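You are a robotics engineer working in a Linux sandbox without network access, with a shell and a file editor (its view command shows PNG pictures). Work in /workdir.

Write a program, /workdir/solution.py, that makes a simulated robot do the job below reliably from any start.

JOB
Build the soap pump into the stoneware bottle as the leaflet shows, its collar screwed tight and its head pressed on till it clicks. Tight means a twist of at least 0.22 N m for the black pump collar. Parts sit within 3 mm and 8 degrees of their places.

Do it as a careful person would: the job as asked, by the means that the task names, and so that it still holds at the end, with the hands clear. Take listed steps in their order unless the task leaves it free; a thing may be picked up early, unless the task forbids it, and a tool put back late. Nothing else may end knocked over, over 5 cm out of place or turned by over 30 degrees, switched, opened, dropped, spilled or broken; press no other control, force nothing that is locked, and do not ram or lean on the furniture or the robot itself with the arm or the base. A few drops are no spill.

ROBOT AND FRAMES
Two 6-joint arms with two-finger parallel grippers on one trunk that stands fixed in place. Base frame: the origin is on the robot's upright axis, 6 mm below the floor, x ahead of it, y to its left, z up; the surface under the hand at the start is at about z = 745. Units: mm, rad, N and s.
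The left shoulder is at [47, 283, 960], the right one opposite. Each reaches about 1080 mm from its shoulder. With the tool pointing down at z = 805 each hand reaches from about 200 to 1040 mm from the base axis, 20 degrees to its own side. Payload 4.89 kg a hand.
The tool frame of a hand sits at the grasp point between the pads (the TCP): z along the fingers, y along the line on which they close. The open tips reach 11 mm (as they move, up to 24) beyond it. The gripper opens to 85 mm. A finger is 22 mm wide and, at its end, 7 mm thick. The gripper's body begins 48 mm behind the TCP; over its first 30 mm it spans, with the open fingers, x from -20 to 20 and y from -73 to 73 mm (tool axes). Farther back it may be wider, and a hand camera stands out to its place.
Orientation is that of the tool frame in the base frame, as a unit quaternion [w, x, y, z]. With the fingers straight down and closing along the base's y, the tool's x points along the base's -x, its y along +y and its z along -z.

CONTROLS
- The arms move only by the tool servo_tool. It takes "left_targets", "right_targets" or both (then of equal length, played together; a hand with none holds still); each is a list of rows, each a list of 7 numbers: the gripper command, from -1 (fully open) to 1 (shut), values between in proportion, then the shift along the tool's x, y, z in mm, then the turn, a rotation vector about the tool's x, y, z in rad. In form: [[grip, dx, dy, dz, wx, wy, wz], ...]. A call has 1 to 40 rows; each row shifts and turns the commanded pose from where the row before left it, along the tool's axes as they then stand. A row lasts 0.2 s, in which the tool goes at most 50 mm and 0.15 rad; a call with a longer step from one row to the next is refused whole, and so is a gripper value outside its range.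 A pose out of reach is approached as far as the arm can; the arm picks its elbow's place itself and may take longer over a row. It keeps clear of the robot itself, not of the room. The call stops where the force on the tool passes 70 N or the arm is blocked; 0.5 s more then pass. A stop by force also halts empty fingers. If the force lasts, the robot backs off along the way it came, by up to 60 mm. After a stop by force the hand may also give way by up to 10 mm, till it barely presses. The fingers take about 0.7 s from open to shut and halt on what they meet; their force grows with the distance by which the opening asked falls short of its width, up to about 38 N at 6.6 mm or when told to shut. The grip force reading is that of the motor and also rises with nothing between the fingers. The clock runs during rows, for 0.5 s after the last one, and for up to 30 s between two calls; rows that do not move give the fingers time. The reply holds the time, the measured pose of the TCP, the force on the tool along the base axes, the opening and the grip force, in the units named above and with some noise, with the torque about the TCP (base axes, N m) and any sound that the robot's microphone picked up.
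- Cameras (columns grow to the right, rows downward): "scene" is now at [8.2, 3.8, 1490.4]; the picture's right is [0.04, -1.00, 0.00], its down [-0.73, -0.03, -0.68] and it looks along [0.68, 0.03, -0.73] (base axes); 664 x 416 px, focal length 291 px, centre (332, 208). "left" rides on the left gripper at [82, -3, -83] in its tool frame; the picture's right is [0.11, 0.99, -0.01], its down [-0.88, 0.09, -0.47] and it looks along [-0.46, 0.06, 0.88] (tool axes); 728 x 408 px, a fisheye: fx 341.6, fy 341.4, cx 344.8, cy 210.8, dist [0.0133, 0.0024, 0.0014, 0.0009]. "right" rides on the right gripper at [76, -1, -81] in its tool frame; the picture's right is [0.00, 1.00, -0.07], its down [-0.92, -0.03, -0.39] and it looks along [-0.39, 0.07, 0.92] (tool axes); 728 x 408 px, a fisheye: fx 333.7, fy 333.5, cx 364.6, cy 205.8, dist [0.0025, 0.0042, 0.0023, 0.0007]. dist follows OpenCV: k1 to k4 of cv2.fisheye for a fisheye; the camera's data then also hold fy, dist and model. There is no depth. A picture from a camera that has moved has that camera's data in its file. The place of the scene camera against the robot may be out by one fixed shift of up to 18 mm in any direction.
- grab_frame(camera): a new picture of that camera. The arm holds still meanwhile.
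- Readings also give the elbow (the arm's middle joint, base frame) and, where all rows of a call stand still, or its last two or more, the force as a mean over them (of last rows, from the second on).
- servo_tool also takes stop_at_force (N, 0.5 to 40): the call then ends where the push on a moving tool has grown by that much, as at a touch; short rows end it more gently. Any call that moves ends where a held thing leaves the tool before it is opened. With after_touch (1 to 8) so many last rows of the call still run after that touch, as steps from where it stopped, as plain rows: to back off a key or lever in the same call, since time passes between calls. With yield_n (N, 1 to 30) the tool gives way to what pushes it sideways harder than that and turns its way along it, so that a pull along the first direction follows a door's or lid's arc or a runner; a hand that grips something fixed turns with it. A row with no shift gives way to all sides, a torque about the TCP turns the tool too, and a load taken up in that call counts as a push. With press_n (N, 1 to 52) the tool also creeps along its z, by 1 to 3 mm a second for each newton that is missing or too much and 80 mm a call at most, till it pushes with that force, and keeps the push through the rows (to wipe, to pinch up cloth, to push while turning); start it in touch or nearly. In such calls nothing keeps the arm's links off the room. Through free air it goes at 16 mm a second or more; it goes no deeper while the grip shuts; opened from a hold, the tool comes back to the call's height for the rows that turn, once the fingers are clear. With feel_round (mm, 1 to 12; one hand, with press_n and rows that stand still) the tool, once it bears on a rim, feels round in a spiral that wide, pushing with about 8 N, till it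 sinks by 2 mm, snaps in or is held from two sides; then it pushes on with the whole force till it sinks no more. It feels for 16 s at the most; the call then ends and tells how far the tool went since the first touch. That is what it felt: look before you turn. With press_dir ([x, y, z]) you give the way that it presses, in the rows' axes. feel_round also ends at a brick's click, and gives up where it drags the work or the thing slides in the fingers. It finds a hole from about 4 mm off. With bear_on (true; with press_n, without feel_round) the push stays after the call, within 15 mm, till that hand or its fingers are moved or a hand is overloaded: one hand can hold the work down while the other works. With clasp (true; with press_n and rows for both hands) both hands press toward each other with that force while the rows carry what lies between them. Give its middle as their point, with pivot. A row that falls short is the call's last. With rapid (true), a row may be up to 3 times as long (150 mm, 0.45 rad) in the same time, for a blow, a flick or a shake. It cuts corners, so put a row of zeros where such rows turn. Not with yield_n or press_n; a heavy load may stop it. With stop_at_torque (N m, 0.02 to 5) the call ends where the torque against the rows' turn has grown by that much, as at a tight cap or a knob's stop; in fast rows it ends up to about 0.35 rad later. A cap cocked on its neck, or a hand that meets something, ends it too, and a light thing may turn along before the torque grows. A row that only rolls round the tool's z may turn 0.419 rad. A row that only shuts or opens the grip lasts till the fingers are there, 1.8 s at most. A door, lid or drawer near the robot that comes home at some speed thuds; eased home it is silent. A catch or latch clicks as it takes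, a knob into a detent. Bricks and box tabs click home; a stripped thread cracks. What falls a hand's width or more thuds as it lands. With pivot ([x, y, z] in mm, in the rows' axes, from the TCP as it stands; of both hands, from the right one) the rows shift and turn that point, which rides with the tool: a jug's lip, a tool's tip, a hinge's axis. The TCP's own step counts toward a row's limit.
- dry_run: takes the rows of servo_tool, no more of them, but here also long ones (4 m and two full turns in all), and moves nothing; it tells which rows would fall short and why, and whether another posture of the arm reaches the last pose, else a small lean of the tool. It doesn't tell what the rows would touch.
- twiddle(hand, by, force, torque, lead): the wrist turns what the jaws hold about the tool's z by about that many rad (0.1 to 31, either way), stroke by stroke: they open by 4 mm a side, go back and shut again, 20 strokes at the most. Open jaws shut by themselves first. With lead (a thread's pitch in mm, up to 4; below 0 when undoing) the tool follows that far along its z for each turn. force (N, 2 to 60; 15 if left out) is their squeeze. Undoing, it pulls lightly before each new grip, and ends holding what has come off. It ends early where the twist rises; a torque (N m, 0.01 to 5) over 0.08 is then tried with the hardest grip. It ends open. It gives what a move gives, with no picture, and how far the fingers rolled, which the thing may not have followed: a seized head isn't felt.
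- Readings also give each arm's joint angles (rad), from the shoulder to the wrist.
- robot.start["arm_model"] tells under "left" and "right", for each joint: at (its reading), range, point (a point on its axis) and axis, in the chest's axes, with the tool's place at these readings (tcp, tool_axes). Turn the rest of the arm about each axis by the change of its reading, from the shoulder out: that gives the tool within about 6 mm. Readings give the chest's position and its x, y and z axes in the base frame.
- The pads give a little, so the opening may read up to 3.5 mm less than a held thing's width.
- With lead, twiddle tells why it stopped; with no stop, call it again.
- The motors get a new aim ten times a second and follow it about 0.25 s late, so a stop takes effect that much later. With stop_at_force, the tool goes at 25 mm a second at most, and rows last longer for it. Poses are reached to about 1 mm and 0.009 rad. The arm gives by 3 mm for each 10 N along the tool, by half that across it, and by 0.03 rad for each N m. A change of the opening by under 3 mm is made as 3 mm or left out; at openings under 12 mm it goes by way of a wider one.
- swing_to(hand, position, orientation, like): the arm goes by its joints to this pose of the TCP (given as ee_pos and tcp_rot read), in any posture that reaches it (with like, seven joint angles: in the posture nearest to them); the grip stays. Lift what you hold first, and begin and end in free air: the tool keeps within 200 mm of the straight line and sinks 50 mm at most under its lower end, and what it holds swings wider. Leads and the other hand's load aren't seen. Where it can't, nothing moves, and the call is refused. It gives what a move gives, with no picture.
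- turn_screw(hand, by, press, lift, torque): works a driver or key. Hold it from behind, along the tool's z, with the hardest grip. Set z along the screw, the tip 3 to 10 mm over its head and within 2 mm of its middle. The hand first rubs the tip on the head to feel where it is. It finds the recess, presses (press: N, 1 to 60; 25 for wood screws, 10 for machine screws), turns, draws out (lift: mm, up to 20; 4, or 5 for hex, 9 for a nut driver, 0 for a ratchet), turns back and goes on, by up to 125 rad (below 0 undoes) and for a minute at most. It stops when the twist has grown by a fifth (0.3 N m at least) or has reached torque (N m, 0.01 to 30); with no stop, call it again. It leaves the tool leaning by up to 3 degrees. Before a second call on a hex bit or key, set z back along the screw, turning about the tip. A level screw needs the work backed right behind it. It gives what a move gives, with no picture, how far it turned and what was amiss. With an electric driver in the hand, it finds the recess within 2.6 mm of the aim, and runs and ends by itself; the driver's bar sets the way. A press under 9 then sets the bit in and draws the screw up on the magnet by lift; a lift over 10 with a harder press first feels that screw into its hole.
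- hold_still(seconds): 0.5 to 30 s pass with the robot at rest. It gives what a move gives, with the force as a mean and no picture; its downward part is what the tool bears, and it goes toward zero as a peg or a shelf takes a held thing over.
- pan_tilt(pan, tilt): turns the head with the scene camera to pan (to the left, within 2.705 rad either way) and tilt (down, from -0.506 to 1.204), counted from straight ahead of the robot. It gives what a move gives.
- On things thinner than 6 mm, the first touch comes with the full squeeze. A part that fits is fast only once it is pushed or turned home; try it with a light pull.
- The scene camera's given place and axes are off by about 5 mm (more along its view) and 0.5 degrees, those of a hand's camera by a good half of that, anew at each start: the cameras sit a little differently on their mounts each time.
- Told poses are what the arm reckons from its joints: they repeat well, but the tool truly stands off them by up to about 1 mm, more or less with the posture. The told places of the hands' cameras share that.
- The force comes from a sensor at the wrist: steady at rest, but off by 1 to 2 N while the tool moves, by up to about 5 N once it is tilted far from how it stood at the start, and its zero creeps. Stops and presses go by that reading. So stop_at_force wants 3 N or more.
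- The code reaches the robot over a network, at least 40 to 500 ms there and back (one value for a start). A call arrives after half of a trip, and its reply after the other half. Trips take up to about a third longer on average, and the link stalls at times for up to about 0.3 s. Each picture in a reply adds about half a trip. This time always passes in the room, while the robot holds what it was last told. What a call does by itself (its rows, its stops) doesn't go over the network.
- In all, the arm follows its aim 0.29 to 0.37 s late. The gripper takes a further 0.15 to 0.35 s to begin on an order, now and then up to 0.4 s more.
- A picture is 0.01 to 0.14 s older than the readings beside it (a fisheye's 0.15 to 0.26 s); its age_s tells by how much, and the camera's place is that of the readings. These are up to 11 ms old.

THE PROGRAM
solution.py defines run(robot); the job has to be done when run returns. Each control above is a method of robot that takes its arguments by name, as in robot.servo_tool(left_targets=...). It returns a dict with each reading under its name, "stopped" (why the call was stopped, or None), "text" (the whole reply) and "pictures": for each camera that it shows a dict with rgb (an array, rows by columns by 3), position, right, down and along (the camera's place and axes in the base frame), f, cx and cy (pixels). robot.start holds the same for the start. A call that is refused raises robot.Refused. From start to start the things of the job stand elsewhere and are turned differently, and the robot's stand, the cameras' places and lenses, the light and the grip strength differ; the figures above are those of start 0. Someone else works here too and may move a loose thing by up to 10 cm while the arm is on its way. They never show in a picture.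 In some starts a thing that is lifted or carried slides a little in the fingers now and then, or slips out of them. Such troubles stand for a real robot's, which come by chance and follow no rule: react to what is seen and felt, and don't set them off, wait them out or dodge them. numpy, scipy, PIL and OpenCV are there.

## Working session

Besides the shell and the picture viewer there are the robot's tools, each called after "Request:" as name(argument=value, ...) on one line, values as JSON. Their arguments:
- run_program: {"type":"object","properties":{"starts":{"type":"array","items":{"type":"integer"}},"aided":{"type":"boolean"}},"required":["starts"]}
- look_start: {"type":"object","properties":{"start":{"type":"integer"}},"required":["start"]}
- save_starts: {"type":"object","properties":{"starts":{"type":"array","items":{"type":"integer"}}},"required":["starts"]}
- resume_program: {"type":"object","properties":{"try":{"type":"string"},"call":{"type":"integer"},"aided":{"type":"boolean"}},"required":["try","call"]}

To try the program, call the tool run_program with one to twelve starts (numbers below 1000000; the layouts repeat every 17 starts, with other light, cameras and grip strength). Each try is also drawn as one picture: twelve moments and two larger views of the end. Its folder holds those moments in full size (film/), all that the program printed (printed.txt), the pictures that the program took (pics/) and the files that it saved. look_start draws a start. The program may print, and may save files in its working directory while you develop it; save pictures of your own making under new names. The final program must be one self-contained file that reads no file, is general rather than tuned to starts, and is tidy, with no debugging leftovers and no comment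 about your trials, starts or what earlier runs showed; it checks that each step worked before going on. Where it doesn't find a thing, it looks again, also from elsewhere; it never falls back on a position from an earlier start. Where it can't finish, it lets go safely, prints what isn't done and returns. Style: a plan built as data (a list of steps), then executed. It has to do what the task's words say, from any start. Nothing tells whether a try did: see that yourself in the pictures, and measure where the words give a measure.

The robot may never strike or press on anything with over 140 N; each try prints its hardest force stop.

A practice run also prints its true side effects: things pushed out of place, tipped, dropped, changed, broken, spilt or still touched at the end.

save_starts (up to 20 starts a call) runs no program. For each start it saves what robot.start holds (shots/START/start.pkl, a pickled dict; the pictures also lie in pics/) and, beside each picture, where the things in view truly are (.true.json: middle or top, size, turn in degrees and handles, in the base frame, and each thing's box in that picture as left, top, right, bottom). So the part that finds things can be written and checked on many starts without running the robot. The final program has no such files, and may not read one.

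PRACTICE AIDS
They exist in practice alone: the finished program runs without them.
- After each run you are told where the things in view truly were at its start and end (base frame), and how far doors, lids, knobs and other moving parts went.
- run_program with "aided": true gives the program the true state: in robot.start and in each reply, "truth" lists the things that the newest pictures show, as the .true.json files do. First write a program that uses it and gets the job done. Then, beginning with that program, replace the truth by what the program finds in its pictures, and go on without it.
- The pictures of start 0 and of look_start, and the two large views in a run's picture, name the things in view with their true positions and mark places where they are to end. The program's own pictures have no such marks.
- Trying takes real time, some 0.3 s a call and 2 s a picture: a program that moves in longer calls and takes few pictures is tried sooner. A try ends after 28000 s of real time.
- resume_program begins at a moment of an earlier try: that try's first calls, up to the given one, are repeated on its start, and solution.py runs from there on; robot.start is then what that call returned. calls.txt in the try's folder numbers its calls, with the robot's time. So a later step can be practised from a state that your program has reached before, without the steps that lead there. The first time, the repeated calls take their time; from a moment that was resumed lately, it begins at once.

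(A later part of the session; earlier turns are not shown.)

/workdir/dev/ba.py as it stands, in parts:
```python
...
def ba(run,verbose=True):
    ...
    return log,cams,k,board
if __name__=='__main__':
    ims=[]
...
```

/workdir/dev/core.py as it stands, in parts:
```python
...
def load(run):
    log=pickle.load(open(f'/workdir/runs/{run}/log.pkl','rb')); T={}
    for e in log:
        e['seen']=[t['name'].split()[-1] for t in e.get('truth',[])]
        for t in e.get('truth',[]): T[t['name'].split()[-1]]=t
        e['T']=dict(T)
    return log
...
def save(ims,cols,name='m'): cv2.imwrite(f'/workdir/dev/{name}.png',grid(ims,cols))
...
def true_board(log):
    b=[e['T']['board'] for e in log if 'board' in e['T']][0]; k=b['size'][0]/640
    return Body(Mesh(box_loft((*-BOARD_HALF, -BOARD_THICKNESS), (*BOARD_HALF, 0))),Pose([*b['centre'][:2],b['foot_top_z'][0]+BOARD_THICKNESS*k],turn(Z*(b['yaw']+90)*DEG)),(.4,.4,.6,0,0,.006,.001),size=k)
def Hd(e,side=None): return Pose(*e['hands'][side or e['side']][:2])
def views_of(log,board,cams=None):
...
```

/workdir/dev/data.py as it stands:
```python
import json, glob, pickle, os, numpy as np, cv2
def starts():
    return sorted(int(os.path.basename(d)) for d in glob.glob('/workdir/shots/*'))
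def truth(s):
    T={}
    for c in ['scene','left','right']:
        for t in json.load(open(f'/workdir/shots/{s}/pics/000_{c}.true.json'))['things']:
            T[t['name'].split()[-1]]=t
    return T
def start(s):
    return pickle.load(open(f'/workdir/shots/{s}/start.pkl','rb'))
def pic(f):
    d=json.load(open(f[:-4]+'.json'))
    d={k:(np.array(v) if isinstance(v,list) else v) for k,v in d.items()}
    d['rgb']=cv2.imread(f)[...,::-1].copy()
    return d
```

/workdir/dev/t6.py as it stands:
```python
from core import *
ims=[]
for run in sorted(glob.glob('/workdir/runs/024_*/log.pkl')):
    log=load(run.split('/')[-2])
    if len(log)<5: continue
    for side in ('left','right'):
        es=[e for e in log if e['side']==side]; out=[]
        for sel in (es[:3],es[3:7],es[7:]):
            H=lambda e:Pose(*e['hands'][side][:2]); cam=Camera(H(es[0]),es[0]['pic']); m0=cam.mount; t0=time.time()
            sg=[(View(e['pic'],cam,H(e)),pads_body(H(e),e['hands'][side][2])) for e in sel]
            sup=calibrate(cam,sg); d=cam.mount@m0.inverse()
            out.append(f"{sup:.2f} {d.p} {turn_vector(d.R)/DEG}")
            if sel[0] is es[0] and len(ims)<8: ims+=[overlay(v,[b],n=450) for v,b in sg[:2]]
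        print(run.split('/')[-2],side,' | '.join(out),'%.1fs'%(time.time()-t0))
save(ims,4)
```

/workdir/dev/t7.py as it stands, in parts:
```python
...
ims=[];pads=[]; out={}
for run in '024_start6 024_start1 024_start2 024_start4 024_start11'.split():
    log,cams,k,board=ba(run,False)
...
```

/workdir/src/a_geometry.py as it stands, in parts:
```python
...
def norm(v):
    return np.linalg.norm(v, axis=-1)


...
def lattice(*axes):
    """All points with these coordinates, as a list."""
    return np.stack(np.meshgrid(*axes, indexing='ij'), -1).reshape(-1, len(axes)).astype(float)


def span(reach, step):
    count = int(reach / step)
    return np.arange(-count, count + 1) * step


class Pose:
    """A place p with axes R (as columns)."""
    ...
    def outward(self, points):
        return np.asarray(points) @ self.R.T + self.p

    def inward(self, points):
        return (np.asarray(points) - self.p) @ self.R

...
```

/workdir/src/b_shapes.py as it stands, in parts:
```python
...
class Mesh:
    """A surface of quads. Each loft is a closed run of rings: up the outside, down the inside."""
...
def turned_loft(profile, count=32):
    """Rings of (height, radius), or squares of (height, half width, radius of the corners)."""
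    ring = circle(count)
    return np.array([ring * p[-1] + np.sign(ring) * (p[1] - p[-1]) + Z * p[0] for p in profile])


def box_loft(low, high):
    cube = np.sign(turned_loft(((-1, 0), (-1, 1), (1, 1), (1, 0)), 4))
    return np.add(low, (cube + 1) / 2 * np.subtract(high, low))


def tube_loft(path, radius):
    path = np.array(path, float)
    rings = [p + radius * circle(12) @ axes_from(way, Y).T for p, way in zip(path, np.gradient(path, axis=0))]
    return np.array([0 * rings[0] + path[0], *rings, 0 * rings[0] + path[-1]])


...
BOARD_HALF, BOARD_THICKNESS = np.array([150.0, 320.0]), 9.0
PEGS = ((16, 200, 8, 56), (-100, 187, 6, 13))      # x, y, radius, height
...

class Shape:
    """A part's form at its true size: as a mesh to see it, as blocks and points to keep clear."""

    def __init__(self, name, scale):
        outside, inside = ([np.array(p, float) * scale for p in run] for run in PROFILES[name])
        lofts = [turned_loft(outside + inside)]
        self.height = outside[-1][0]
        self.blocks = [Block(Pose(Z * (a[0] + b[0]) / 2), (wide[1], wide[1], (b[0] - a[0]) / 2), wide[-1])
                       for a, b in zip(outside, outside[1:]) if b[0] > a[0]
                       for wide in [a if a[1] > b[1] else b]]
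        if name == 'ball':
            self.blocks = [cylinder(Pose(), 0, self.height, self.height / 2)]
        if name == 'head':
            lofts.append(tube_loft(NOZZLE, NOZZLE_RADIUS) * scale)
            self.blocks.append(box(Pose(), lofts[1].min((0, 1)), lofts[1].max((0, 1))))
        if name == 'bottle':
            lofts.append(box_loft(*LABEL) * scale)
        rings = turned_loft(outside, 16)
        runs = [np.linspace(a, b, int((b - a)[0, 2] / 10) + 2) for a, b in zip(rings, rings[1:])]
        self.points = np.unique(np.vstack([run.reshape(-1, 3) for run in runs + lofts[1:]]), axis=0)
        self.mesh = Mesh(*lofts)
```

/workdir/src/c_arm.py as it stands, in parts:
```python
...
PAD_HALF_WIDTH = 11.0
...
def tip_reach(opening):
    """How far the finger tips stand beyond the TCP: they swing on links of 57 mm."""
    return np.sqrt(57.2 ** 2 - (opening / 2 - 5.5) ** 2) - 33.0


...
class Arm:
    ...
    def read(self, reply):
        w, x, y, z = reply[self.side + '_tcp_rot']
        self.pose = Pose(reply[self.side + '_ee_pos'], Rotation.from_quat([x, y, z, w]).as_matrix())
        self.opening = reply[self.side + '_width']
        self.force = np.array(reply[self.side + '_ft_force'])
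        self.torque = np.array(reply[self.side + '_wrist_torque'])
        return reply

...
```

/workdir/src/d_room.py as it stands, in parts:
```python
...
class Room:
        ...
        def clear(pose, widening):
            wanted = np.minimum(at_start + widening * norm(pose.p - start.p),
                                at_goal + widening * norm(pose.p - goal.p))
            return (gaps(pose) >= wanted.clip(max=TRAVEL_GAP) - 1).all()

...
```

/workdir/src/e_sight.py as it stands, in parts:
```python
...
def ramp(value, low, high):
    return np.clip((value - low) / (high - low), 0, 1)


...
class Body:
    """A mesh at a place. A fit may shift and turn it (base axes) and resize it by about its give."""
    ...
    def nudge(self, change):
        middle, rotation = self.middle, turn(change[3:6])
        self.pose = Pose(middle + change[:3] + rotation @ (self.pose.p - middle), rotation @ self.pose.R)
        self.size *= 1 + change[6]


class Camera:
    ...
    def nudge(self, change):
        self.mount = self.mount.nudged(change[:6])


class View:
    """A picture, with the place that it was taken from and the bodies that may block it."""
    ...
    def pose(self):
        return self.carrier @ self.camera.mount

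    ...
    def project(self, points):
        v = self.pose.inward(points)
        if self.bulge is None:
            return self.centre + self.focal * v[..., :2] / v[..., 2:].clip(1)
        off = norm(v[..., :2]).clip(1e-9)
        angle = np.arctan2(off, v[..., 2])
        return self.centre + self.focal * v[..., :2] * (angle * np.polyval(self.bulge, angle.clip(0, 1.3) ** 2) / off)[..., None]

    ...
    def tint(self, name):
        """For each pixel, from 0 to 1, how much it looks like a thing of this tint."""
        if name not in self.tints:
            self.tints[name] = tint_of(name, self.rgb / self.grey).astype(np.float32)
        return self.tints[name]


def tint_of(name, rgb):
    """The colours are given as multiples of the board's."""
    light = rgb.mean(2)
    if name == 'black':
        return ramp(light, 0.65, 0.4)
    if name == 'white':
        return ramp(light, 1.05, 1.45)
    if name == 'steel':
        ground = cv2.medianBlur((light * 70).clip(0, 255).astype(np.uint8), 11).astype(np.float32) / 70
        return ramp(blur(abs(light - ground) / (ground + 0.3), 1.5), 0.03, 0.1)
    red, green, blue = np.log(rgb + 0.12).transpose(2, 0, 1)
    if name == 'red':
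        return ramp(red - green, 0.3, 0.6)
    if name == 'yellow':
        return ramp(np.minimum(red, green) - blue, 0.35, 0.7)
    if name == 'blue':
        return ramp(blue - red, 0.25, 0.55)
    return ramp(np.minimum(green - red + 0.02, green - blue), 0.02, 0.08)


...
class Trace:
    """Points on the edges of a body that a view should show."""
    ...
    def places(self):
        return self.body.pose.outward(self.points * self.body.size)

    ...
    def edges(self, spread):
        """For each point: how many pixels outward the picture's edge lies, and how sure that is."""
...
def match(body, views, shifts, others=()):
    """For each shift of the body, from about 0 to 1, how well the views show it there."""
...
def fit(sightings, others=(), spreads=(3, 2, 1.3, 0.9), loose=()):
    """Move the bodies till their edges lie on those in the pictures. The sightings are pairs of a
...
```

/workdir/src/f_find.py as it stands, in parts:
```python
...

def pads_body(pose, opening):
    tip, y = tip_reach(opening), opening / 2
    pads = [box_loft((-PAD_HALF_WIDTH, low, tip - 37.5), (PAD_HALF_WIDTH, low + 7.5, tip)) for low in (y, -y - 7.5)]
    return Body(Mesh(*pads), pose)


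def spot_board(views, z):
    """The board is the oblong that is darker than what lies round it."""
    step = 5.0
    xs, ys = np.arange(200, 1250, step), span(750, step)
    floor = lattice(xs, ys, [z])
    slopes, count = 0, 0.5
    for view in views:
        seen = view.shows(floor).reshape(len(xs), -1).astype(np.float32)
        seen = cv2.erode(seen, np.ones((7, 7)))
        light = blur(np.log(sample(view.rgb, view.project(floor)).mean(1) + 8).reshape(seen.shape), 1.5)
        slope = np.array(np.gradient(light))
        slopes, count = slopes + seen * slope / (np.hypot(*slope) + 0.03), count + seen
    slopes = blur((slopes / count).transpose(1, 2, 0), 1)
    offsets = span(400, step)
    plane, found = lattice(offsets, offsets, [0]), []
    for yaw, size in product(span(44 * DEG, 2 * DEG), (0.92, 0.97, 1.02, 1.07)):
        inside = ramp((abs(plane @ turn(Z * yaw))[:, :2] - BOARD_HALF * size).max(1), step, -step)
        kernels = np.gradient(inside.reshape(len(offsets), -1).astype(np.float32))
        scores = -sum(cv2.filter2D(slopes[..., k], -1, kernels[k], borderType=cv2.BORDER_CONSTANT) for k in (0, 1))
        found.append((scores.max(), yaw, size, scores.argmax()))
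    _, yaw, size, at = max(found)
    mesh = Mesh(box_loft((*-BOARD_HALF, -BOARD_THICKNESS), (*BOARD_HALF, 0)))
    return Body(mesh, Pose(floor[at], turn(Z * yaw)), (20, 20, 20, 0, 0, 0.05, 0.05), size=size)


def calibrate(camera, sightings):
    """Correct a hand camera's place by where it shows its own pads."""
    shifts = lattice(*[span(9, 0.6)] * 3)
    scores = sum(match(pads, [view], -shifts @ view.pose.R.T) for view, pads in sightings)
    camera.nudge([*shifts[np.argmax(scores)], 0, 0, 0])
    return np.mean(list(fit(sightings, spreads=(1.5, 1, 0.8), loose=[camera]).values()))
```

View /workdir/dev/m.png

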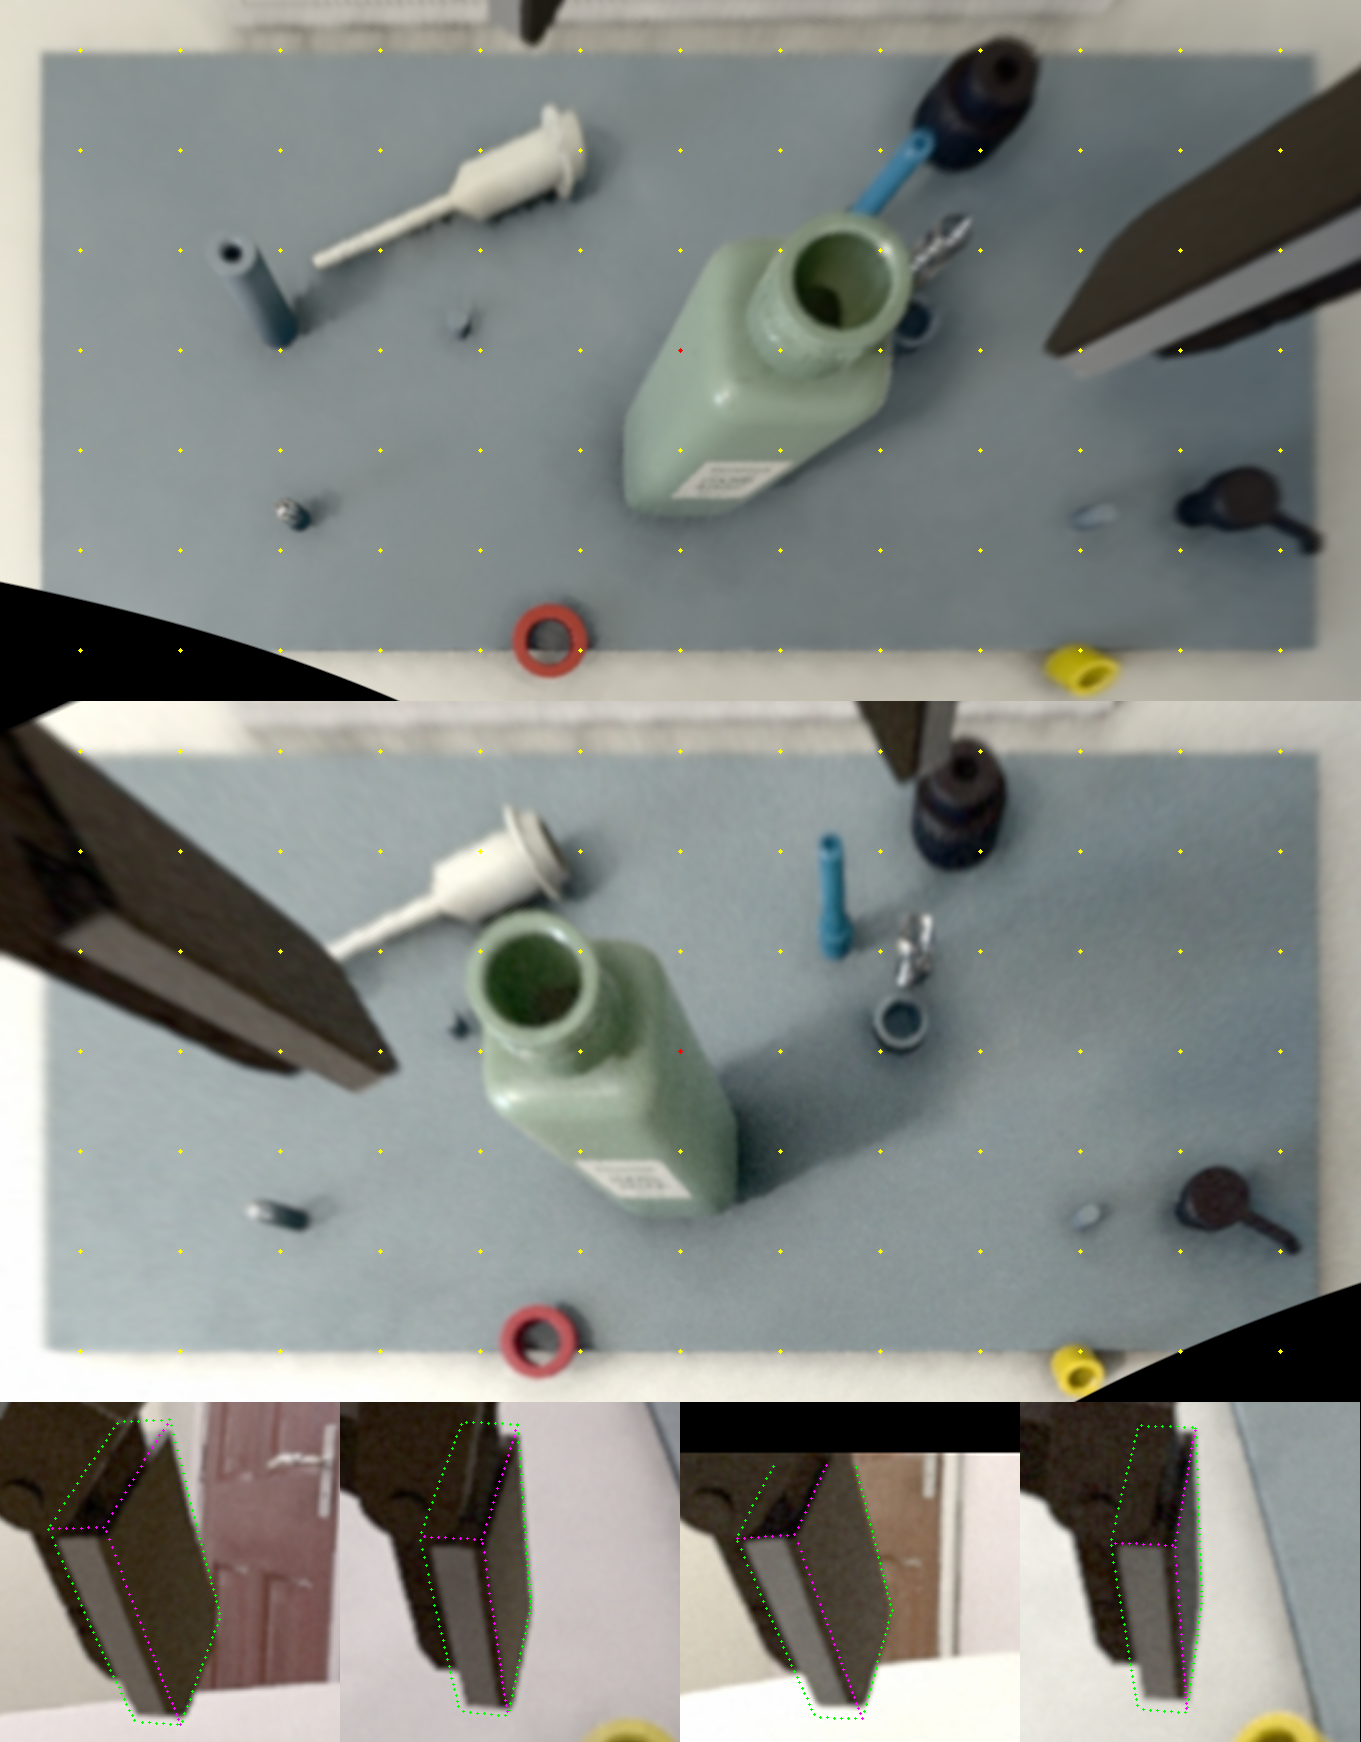

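```bash
cd /workdir && python - <<'EOF'
p='/workdir/src/e_sight.py'; s=open(p).read()
s=s.replace('''    if name == 'white':''','''    if name == 'dark':
        return ramp(np.log(light + 0.05), 0.3, -1.0)
    if name == 'white':''')
open(p,'w').write(s)
EOF
cd dev && cat > refine.py <<'EOF'
from core import *
import core
from ba import ba
def refine(make,P,obs,iters=3,spread=1.0,sig=1.0):
    "make(P,o)->Mesh ; obs: list of dict(view,body,others)"
    P=dict(P); keys=list(P); P0=np.array([P[k] for k in keys])
    for it in range(iters):
        A=np.eye(len(keys))/sig**2*10; b=-A@(np.array([P[k] for k in keys])-P0); W=[]; cache={}
        for o in obs:
            if o['key'] not in cache: cache[o['key']]=[make(P,o)]+[make({**P,k:P[k]+1e-3},o) for k in keys]
            m,*ms=cache[o['key']]; o['body'].mesh=m
            t=Trace(o['view'],o['body'],o['others'],1.5)
            if not len(t.points): continue
            off,w=t.edges(spread); pl=t.places(); v=o['view']
            way=np.stack([dot(v.project(pl+a/2)-v.project(pl-a/2),t.normals) for a in (X,Y,Z)],1)@o['body'].pose.R
            d=m.ends-m.starts; u=(dot(t.points[:,None]-m.starts,d)/dot(d,d)).clip(0,1)
            i=norm(m.starts+u[...,None]*d-t.points[:,None]).argmin(1); u=u[np.arange(len(i)),i][:,None]
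            J=np.stack([dot((q.starts[i]-m.starts[i])*(1-u)+(q.ends[i]-m.ends[i])*u,way)*1e3 if len(q.starts)==len(m.starts) else 0*off for q in ms],1)
            A+=(J.T*w)@J; b+=(J.T*w)@off; W+=list(w)
        st=np.linalg.solve(A,b)
        for k,s in zip(keys,st): P[k]+=s
    print('sup %.3f'%np.mean(W),', '.join(f'{k}={P[k]:.2f}' for k in keys)); return P
def L(prof,k): return turned_loft(prof)*k
MAKE=dict(
 bottle=(lambda p,k:Mesh(L(((0,p['h']-2,p['c']-2),(p['b'],p['h'],p['c']),(p['z1'],p['h'],p['c']),(p['z2'],p['h2'],p['c2']),(p['z3'],p['n']+.01,p['n']),(p['z3']+4,p['n']),(p['z3']+7,p['n2']),(p['z4'],p['n2']),(p['t'],p['n3']),(p['t'],p['i']+1),(p['t']-1,p['i']),(110,p['i']),(110,0),(0,0)),k),box_loft((p['h'],-p['lw'],p['l0']),(p['h']+.2,p['lw'],p['l1']))*k),
    dict(h=29,c=9,b=2,z1=106,z2=112,h2=27,c2=11,z3=117,n=17.5,n2=18.3,z4=136,n3=17.5,t=138,i=13.7,lw=17,l0=28,l1=72)),
 seal=(lambda p,k:Mesh(L(((0,p['s']),(p['z'],p['s']),(p['z'],p['r']),(p['t'],p['r']),(p['t'],p['i']),(0,p['i2'])),k)),dict(s=13.2,z=7,r=18,t=10,i=11.2,i2=11.2)),
 chamber=(lambda p,k:Mesh(L(((0,p['a']),(p['z1'],p['a']),(p['z2'],p['b']),(p['z3'],p['b']),(p['z3'],p['f']),(p['z4'],p['f']),(p['z4'],p['c']),(p['t'],p['c']),(p['t'],p['i']),(95,p['i']),(95,0),(0,0)),k)),dict(a=3.3,z1=72,z2=82,b=10.8,z3=124,f=17,z4=127,c=12,t=135,i=9)),
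 piston=(lambda p,k:Mesh(L(((0,p['f']),(p['z'],p['f']),(p['z'],p['s']),(p['t'],p['s']),(p['t'],p['i']),(12,p['i']),(12,0),(0,0)),k)),dict(f=8.3,z=12,s=5.4,t=58,i=2.6)),
 collar=(lambda p,k:Mesh(L(((0,p['r']),(p['z'],p['r']),(p['z']+1,p['r']-1),(p['z']+1,p['s']),(p['t']-1,p['s']),(p['t'],p['s2']),(p['t'],p['i']),(20,p['i']),(20,19.5),(0,19.5)),k)),dict(r=22.5,z=20,s=16,s2=15,t=30,i=6.2)),
 sleeve=(lambda p,k:Mesh(L(((p['b'],p['r']),(p['t'],p['r']),(p['t'],p['i']),(p['b'],p['i'])),k)),dict(b=0,r=10.5,t=16,i=6.2)),
 head=(lambda p,k:Mesh(L(((0,p['s']),(p['z'],p['s']),(p['z'],p['r']),(p['z2'],p['r']),(p['t'],p['r2']),(p['t'],0),(14,0),(14,5.6),(0,5.6)),k),tube_loft(((13,0,p['n0']),(p['x1'],0,p['n1']),(p['x2'],0,p['n2'])),p['nr'])*k),dict(s=8.3,z=15,r=15,z2=22,t=24,r2=13,n0=19,x1=37,n1=17,x2=46,n2=11,nr=3.4)))
def pad(p,w):
    tip=tip_reach(w)+p['tip']+p['tips']*(w-50)/35; y=w/2+p['y']+p['ys']*(w-50)/35; c=p['c']; h=p['h']
    pts=np.array([(h,0,tip-p['len']),(-h,0,tip-p['len']),(-h,0,tip-c),(-h+.3*c,0,tip-.3*c),(-h+c,0,tip),(h-c,0,tip),(h-.3*c,0,tip-.3*c),(h,0,tip-c)]); m=pts*0+pts.mean(0)
    M=Mesh(*[np.array([m+Y*a,pts+Y*a,pts+Y*(a+p['t']),m+Y*(a+p['t'])]) for a in (y,-y-p['t'])]); M.sharp[:]=False; return M
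if __name__=='__main__':
    obs={n:[] for n in MAKE}; po=[]
    for run in '024_start6 024_start1 024_start2 024_start4 024_start11'.split():
        log,cams,k,board=ba(run,False)
        for e in log:
            v=e['view']; v.tints.clear(); v.__dict__.pop('grain',None)
            for n,b in e['bodies'].items():
                if n in MAKE and norm(b.middle-v.pose.p)<300: obs[n].append(dict(view=v,body=b,others=list(e['bodies'].values()),key=k))
            w=e['hands'][e['side']][2]
            if e['tag']!='survey':
                pv=View(e['pic'],v.camera,v.carrier); pv.rgb=v.rgb; pv.grey=v.grey
                po.append(dict(view=pv,body=Body(None,v.carrier,tint='dark'),others=[],key=w))
    for n,(mk,P) in MAKE.items():
        print(n)
        for it in range(2):
            P=refine(lambda p,o:mk(p,o['key']),P,obs[n])
            for b in {o['body'] for o in obs[n]}:
                b.give=(1,1,0,0,0,.03 if n in('head','bottle','chamber') else 0,0); fit([(o['view'],b) for o in obs[n] if o['body'] is b],spreads=(1,))
        for o in obs[n]: o['view'].tints.clear()
    P=dict(tip=0,tips=0,y=0,ys=0,c=2,h=11,len=37,t=1.3)
    for it in range(2): P=refine(lambda p,o:pad(p,o['key']),P,po,spread=1.5)
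EOF
time python refine.py
```

```text
bottle
sup 0.456 h=28.75, c=12.38, b=2.37, z1=109.93, z2=112.48, h2=27.87, c2=12.23, z3=116.51, n=17.70, n2=18.29, z4=136.55, n3=17.57, t=137.83, i=13.43, lw=16.14, l0=28.96, l1=72.37
sup 0.449 h=28.76, c=12.54, b=2.41, z1=109.95, z2=112.92, h2=28.36, c2=12.94, z3=116.87, n=17.83, n2=18.27, z4=136.67, n3=17.64, t=137.74, i=13.38, lw=15.99, l0=30.24, l1=72.51
seal
sup 0.756 s=12.17, z=8.19, r=18.06, t=9.57, i=11.52, i2=11.73
sup 0.764 s=12.03, z=8.69, r=18.09, t=9.58, i=11.51, i2=11.78
chamber
sup 0.693 a=3.12, z1=71.62, z2=82.00, b=11.13, z3=123.88, f=16.94, z4=126.92, c=12.48, t=135.09, i=10.38
sup 0.695 a=3.12, z1=71.60, z2=82.01, b=11.13, z3=123.87, f=16.95, z4=126.91, c=12.48, t=135.11, i=10.65
piston
sup 0.673 f=8.26, z=13.02, s=5.30, t=57.37, i=2.73
sup 0.676 f=8.25, z=13.17, s=5.32, t=57.25, i=2.73
collar
sup 0.634 r=22.02, z=20.11, s=16.03, s2=14.72, t=30.53, i=6.24
sup 0.639 r=22.04, z=19.96, s=15.96, s2=14.61, t=30.49, i=6.25
sleeve
sup 0.727 b=0.62, r=10.46, t=15.77, i=6.06
sup 0.728 b=0.65, r=10.46, t=15.76, i=6.05
head
sup 0.714 s=8.95, z=14.77, r=14.68, z2=22.46, t=24.19, r2=13.52, n0=18.83, x1=37.37, n1=17.85, x2=46.66, n2=12.59, nr=3.41
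sup 0.683 s=8.94, z=14.90, r=14.68, z2=22.39, t=23.94, r2=13.92, n0=18.64, x1=37.53, n1=18.16, x2=46.99, n2=13.02, nr=3.40
sup 0.736 tip=0.56, tips=0.24, y=0.18, ys=0.02, c=4.78, h=11.06, len=37.13, t=1.37
sup 0.737 tip=0.55, tips=0.33, y=0.18, ys=0.02, c=4.86, h=11.08, len=37.09, t=1.37
real	0m54.069s
user	0m52.410s
sys	0m1.024s
```

```bash
cd /workdir && python - <<'EOF'
import re
p='/workdir/src/b_shapes.py'; s=open(p).read()
a=s.index('PEGS ='); b=s.index('class Shape')
s=s[:a]+'''PEGS = ((-85, 190, 5.5, 13), (10, 200, 9, 56), (10, 110, 5, 8), (10, -110, 13, 9), (-85, -200, 5, 10))  # x, y, radius, height
NOZZLE, NOZZLE_RADIUS = ((13, 0, 18.7), (37.5, 0, 18), (47, 0, 12.8)), 3.4
LABEL = ((28.75, -16, 30), (28.95, 16, 72.5))
PROFILES = {      # up the outside, then down the inside
    'bottle': (((0, 26.8, 10.5), (2.4, 28.8, 12.5), (110, 28.8, 12.5), (112.9, 28.2, 12.8), (116.8, 17.8),
                (121, 17.8), (124, 18.3), (136.7, 18.3), (137.8, 17.6)),
               ((137.8, 14.4), (136.8, 13.4), (110, 13.4), (110, 0), (0, 0))),
    'seal': (((0, 13.2), (7, 13.2), (7, 18), (9.8, 18)), ((9.8, 11.5), (0, 11.7))),
    'chamber': (((0, 3.1), (71.6, 3.1), (82, 11.1), (124, 11.1), (124, 17), (127, 17), (127, 12.4), (135, 12.4)),
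                ((135, 9.3), (95, 9), (95, 0), (0, 0))),
    'ball': (tuple((5.5 - 5.5 * np.cos(a), 5.5 * np.sin(a)) for a in np.linspace(0, np.pi, 15)), ()),
    'spring': (((0, 8.2), (28, 8.2)), ((28, 0), (0, 0))),
    'piston': (((0, 8.3), (13, 8.3), (13, 5.3), (57.5, 5.3)), ((57.5, 2.7), (13, 2.7), (13, 0), (0, 0))),
    'collar': (((0, 22.1), (20, 22.1), (21, 21.1), (21, 16), (29.2, 16), (30.2, 14.7)),
               ((30.2, 6.2), (20, 6.2), (20, 19.5), (0, 19.5))),
    'sleeve': (((0, 9.9), (0.6, 10.5), (15.8, 10.5)), ((15.8, 6.05), (0, 6.05))),
    'head': (((0, 8.5), (14.9, 8.5), (14.9, 14.7), (22.4, 14.7), (24, 13.8)), ((24, 0), (14, 0), (14, 5.6), (0, 5.6))),
}


'''+s[b:]
open(p,'w').write(s)
p='/workdir/src/f_find.py'; s=open(p).read()
a=s.index('def pads_body'); b=s.index('def spot_board')
s=s[:a]+'''def pads_body(pose, opening):
    """The dark rubber facings of the two fingers."""
    half = np.array([(PAD_HALF_WIDTH, 0, -37.1), (PAD_HALF_WIDTH, 0, -4.8), (9.6, 0, -1.45), (6.2, 0, 0)])
    rim = np.vstack([half * (-1, 1, 1), half[::-1]]) + Z * tip_reach(opening)
    middle, y, thickness = 0 * rim, opening / 2 + 0.18, 1.37
    mesh = Mesh(*(np.array([middle, rim, rim + Y * thickness, middle + Y * thickness]) + Y * low
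                  for low in (y, -y - thickness)))
    mesh.sharp[:] = False
    return Body(mesh, pose, tint='dark')


'''+s[b:]
open(p,'w').write(s)
p='/workdir/src/c_arm.py'; s=open(p).read()
s=s.replace("np.sqrt(57.2 ** 2 - (opening / 2 - 5.5) ** 2) - 33.0","np.sqrt(57.2 ** 2 - (opening / 2 - 4.7) ** 2) - 32.75")
open(p,'w').write(s)
EOF
cd dev && sed -i 's/sg=\[(View(e\[.pic.\],cam,H(e)),pads_body(H(e),e\[.hands.\]\[side\]\[2\])) for e in sel\]/&\n            for v,_ in sg: v.balance(true_board(log).pose.outward(lattice(span(120,20),span(280,20),[0])))/' t6.py && python t6.py && python ba.py 024_start1 024_start11 024_start2 024_start4 024_start6 | grep -v bottle; cat > t8.py <<'EOF'
from refine import *
import data
o=[]
for s in data.starts():
    T=data.truth(s)
    if 'board' in T and 'bottle' in T:
        b=true_board([dict(T=T)]); o.append([*(b.pose.inward(T[n]['centre'])/b.size if n in T else [np.nan]*3 for n in('ball','bottle','leaflet'))])
print(np.nanmean(o,0),np.nanstd(o,0))
obs=[]
for run in '024_start6 024_start1 024_start2 024_start4 024_start11'.split():
    log,cams,k,board=ba(run,False)
    print(board.pose.inward(log[-1]['T']['ball']['centre'])/board.size,board.pose.inward(log[-1]['bodies']['bottle'].pose.p)/board.size,board.size/k)
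    for e in log:
        v=e['view']; v.tints.clear(); v.__dict__.pop('grain',None)
        obs.append(dict(view=v,body=Body(None,board.pose),others=list(e['bodies'].values()),key=board.size))
for x,y,r,h in PEGS:
    refine(lambda p,o:Mesh((turned_loft(((0,0),(0,p['r']),(p['h'],p['r']),(p['h'],0)))+[p['x'],p['y'],0])*o['key']),dict(x=x,y=y,r=r,h=h),[o for o in obs if norm(o['view'].pose.p-o['body'].pose.outward([x,y,0]))<330],6,1.3,3)
EOF
python t8.py
```

```text
024_start1 left 0.54 [-0.43  3.77 -0.15] [-0.13 -0.3   0.18] | 0.23 [ 2.37  2.81 -2.73] [0.06 0.29 0.49] | 0.76 [-0.08  3.84  4.28] [-0.08 -0.01  0.27] 0.5s
024_start1 right 0.26 [-5.65 -0.98  7.11] [ 0.74  0.51 -0.64] | 0.27 [-4.13  0.98  2.84] [0.28 0.13 0.23] | 0.53 [0.86 0.14 1.23] [-0.35  0.1   0.02] 0.5s
024_start11 left 0.55 [ 4.27 -0.84 -0.92] [0.1 0.  0.1] | 0.48 [ 4.35 -0.85  1.65] [0.03 0.17 0.13] | 0.49 [ 4.32 -0.82  2.63] [-0.04 -0.26  0.14] 0.4s
024_start11 right 0.54 [-3.49  3.04 -1.59] [-0.39 -0.07  0.15] | 0.32 [-2.56  2.6  -4.13] [0.34 0.55 0.43] | 0.72 [-3.34  3.05  1.14] [-0.16  0.29  0.28] 0.6s
024_start2 left 0.47 [-1.56 -4.17 -0.45] [-0.03 -0.37  0.  ] | 0.38 [-4.87 -2.93  4.31] [ 2.18  0.6  -0.4 ] | 0.70 [-1.56 -4.19  5.15] [-0.19 -0.13 -0.21] 0.2s
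024_start2 right 0.55 [1.98 0.73 0.53] [-0.48 -0.06  0.05] | 0.45 [2.   0.69 2.14] [-0.32 -0.11 -0.03] | 0.49 [1.84 0.73 3.54] [-0.56  0.01  0.02] 0.7s
024_start4 left 0.57 [ 0.5  -0.61  1.52] [-0.29 -0.04  0.04] | 0.75 [ 0.61 -0.64 -2.39] [-0.09  0.23  0.04] | 0.60 [ 0.65 -0.63 -0.29] [-0.16 -0.2   0.05] 0.6s
024_start4 right 0.58 [ 1.76  1.26 -3.01] [-0.3   0.08  0.02] | 0.49 [1.77 1.21 0.41] [-0.37  0.09 -0.12] | 0.18 [-5.87  0.46  5.27] [1.84 0.59 0.31] 0.4s
024_start6 left 0.55 [0.66 1.49 2.01] [-0.02  0.05 -0.11] | 0.20 [-6.13  1.33  6.57] [ 0.12  0.19 -0.03] | 0.52 [0.88 1.49 0.5 ] [-0.03 -0.03 -0.05] 0.5s
024_start6 right 0.24 [-3.87  3.52  6.85] [-0.03 -0.03 -1.14] | 0.24 [-3.89  4.31  5.97] [-0.02 -0.16 -0.04] | 0.48 [3.39 4.09 3.41] [-0.25  0.28 -0.18] 0.5s
024_start1 left [-0.58  4.32  4.97] [-0.03  0.05  0.19] view rms [0.13 0.15 0.11]
024_start1 right [ 0.8   0.05 -2.59] [-0.01 -0.02 -0.03] view rms [0.13 0.16 0.08]
024_start11 left [ 4.62 -0.58 -3.91] [ 0.13 -0.18  0.1 ] view rms [0.22 0.23 0.2 ]
024_start11 right [-3.47  3.22  1.68] [-0.18  0.05  0.24] view rms [0.18 0.14 0.13]
024_start2 left [-0.9  -4.41  5.46] [-0.14 -0.33 -0.22] view rms [0.26 0.18 0.12]
024_start2 right [ 2.13 -0.02 -3.93] [-0.4  -0.01 -0.01] view rms [0.24 0.23 0.12]
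024_start4 left [ 0.71 -0.69 -1.48] [-0.06 -0.04  0.02] view rms [0.19 0.24 0.17]
024_start4 right [ 1.51  0.7  -5.79] [-0.27  0.05 -0.01] view rms [0.14 0.21 0.13]
024_start6 left [ 0.68  1.75 -2.28] [ 0.06 -0.02 -0.15] view rms [0.28 0.15 0.12]
024_start6 right [ 3.49  3.39 -2.57] [-0.2   0.04 -0.24] view rms [0.28 0.26 0.14]
[[-85.3  189.65  17.95]
 [-54.87  -0.09  69.06]
 [270.9  -20.33 128.8 ]] [[ 0.99  0.53  0.53]
 [ 0.26  0.44  0.24]
 [ 5.48 43.02  2.94]]
[-84.56 190.23  19.02] [-54.93   0.1    1.59] 0.9977313739395854
[-84.93 190.04  18.53] [-54.85  -0.27   1.04] 0.9963664864104719
[-84.65 190.5   18.77] [-54.97  -0.1    0.7 ] 0.9977155373632739
[-84.62 191.14  18.46] [-54.74   0.29   1.1 ] 0.99805287222072
[-84.85 190.35  18.66] [-54.97   0.05   1.07] 0.9962014907708849
sup 0.697 x=-84.94, y=190.20, r=5.54, h=15.05
sup 0.657 x=10.26, y=200.52, r=9.77, h=56.58
sup 0.684 x=10.13, y=110.42, r=4.91, h=10.54
sup 0.708 x=10.26, y=-110.20, r=12.77, h=8.89
sup 0.693 x=-85.13, y=-200.41, r=4.65, h=13.26
```

```bash
cd /workdir && python - <<'EOF'
p='/workdir/src/b_shapes.py'; s=open(p).read()
a=s.index('PEGS ='); b=s.index('NOZZLE, ')
s=s[:a]+'''PEGS = ((-85, 190, 5.5, 14), (10, 200, 9.8, 56), (10, 110, 5, 10), (10, -110, 12.8, 8), (-85, -200, 4.7, 12.3))
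'''+s[b:]
open(p,'w').write(s)
p='/workdir/src/f_find.py'; s=open(p).read()
a=s.index('def pads_body'); b=s.index('def spot_board')
s=s[:a]+'''def pad_bodies(pose, opening):
    """The dark rubber facings of the two fingers."""
    half = np.array([(PAD_HALF_WIDTH, 0, -37.1), (PAD_HALF_WIDTH, 0, -4.8), (9.6, 0, -1.45), (6.2, 0, 0)])
    rim, face = np.vstack([half * (-1, 1, 1), half[::-1]]), 0.69 * Y
    mesh = Mesh(np.array([0 * rim - face, rim - face, rim + face, 0 * rim + face]))
    mesh.sharp[:] = False
    return [Body(mesh, pose @ Pose([0, side * (opening / 2 + 0.87), tip_reach(opening)]), tint='dark')
            for side in (1, -1)]


def board_mesh():
    bevel = 0.8
    return Mesh(box_loft((*(bevel - BOARD_HALF), -BOARD_THICKNESS), (*(BOARD_HALF - bevel), -bevel)))


'''+s[b:]
s=s.replace('''    mesh = Mesh(box_loft((*-BOARD_HALF, -BOARD_THICKNESS), (*BOARD_HALF, 0)))
    return Body(mesh,''','''    return Body(board_mesh(),''')
s=s.replace('''    shifts = lattice(*[span(9, 0.6)] * 3)
    scores = sum(match(pads, [view], -shifts @ view.pose.R.T) for view, pads in sightings)
    camera.nudge([*shifts[np.argmax(scores)], 0, 0, 0])
''','''    for reach in (10, 3):
        shifts = lattice(*[span(reach, reach / 14)] * 3)
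        scores = sum(match(pad, [view], -shifts @ view.pose.R.T) for view, pad in sightings)
        camera.nudge([*shifts[np.argmax(scores)], 0, 0, 0])
''')
open(p,'w').write(s)
p='/workdir/dev/core.py'; s=open(p).read()
s=s.replace("Mesh(box_loft((*-BOARD_HALF, -BOARD_THICKNESS), (*BOARD_HALF, 0)))","board_mesh()")
open(p,'w').write(s)
p='/workdir/dev/t6.py'; s=open(p).read()
s=s.replace("sg=[(View(e['pic'],cam,H(e)),pads_body(H(e),e['hands'][side][2])) for e in sel]","sg=[(v,b) for e in sel for v in [View(e['pic'],cam,H(e))] for b in pad_bodies(H(e),e['hands'][side][2])]")
open(p,'w').write(s)
EOF
cd dev; python t6.py
```

```text
024_start1 left 0.74 [-0.32  3.81  4.21] [-0.04  0.02  0.29] | 0.76 [-0.21  3.79  4.15] [-0.06  0.16  0.28] | 0.75 [-0.07  3.84  4.25] [-0.09 -0.02  0.28] 0.6s
024_start1 right 0.75 [ 0.85  0.13 -3.93] [-0.    0.08  0.02] | 0.72 [ 0.94  0.1  -4.07] [-0.03  0.04 -0.08] | 0.74 [ 0.83  0.11 -3.54] [-0.07  0.06 -0.06] 0.6s
024_start11 left 0.72 [ 4.25 -0.85 -5.31] [0.09 0.12 0.09] | 0.72 [ 4.33 -0.85 -5.38] [0.1  0.22 0.09] | 0.72 [ 4.37 -0.84 -5.19] [ 0.09 -0.14  0.09] 0.5s
024_start11 right 0.72 [-3.43  3.06  0.86] [-0.2   0.09  0.23] | 0.70 [-3.46  3.03  0.81] [-0.15  0.12  0.24] | 0.72 [-3.34  3.05  1.12] [-0.16  0.32  0.29] 0.8s
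024_start2 left 0.66 [-1.46 -4.23  4.42] [-0.17 -0.17 -0.2 ] | 0.72 [-1.4  -4.26  4.28] [-0.12 -0.18 -0.2 ] | 0.69 [-1.56 -4.19  5.18] [-0.22 -0.25 -0.2 ] 0.3s
024_start2 right 0.73 [ 1.99  0.72 -4.57] [-0.52  0.06  0.02] | 0.70 [ 2.01  0.7  -4.6 ] [-0.49 -0.17 -0.06] | 0.75 [ 1.84  0.71 -4.04] [-0.51 -0.05 -0.02] 0.9s
024_start4 left 0.74 [ 0.52 -0.62 -2.25] [-0.12  0.11  0.07] | 0.74 [ 0.59 -0.64 -2.33] [-0.1   0.2   0.06] | 0.71 [ 0.69 -0.63 -2.07] [-0.12 -0.1   0.07] 0.8s
024_start4 right 0.74 [ 1.76  1.25 -6.25] [-0.24  0.23  0.01] | 0.72 [ 1.79  1.26 -6.28] [-0.25  0.13 -0.01] | 0.70 [ 1.78  1.26 -6.08] [-0.3   0.24 -0.01] 0.5s
024_start6 left 0.73 [ 0.67  1.48 -2.47] [ 0.06  0.16 -0.09] | 0.74 [ 0.73  1.46 -2.53] [ 0.05  0.19 -0.11] | 0.67 [ 0.88  1.48 -2.49] [ 0.03  0.02 -0.1 ] 0.6s
024_start6 right 0.74 [ 3.05  4.11 -4.06] [-0.2   0.   -0.15] | 0.69 [ 3.06  4.1  -4.07] [-0.24  0.09 -0.2 ] | 0.72 [ 3.35  4.11 -4.13] [-0.25  0.15 -0.17] 0.6s
```

```bash
cd /workdir/dev && cat > t9.py <<'EOF'
from core import *
ims=[]
for run,idx in (('024_start1',(4,20)),('024_start2',(4,-99)),('024_start4',(4,22)),('024_start6',(6,)),('024_start11',(6,))):
    log=load(run); board=true_board(log); views_of(log,board)
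    for i in idx:
        e=log[i] if i>0 else [e for e in log if e['tag']=='survey'][4]; v=e['view']
        out=np.zeros(v.rgb.shape)+60
        for n,c in (('white',(150,150,150)),('black',(0,0,0)),('green',(0,200,0)),('red',(0,0,255)),('yellow',(0,255,255)),('blue',(255,80,0))):
            t=v.tint(n)[...,None]; out=out*(1-t)+t*np.array(c)
        row=[(255*(v.rgb/255)**.7)[...,::-1],out,np.dstack([v.tint('steel')*255]*3)]
        ims+=[cv2.resize(x[::-1,::-1][20:370,60:700].astype(np.uint8),None,fx=.72,fy=.72,interpolation=cv2.INTER_AREA) for x in row]
save(ims[:18],3)
EOF
python t9.py
```

```text
(no output)
```

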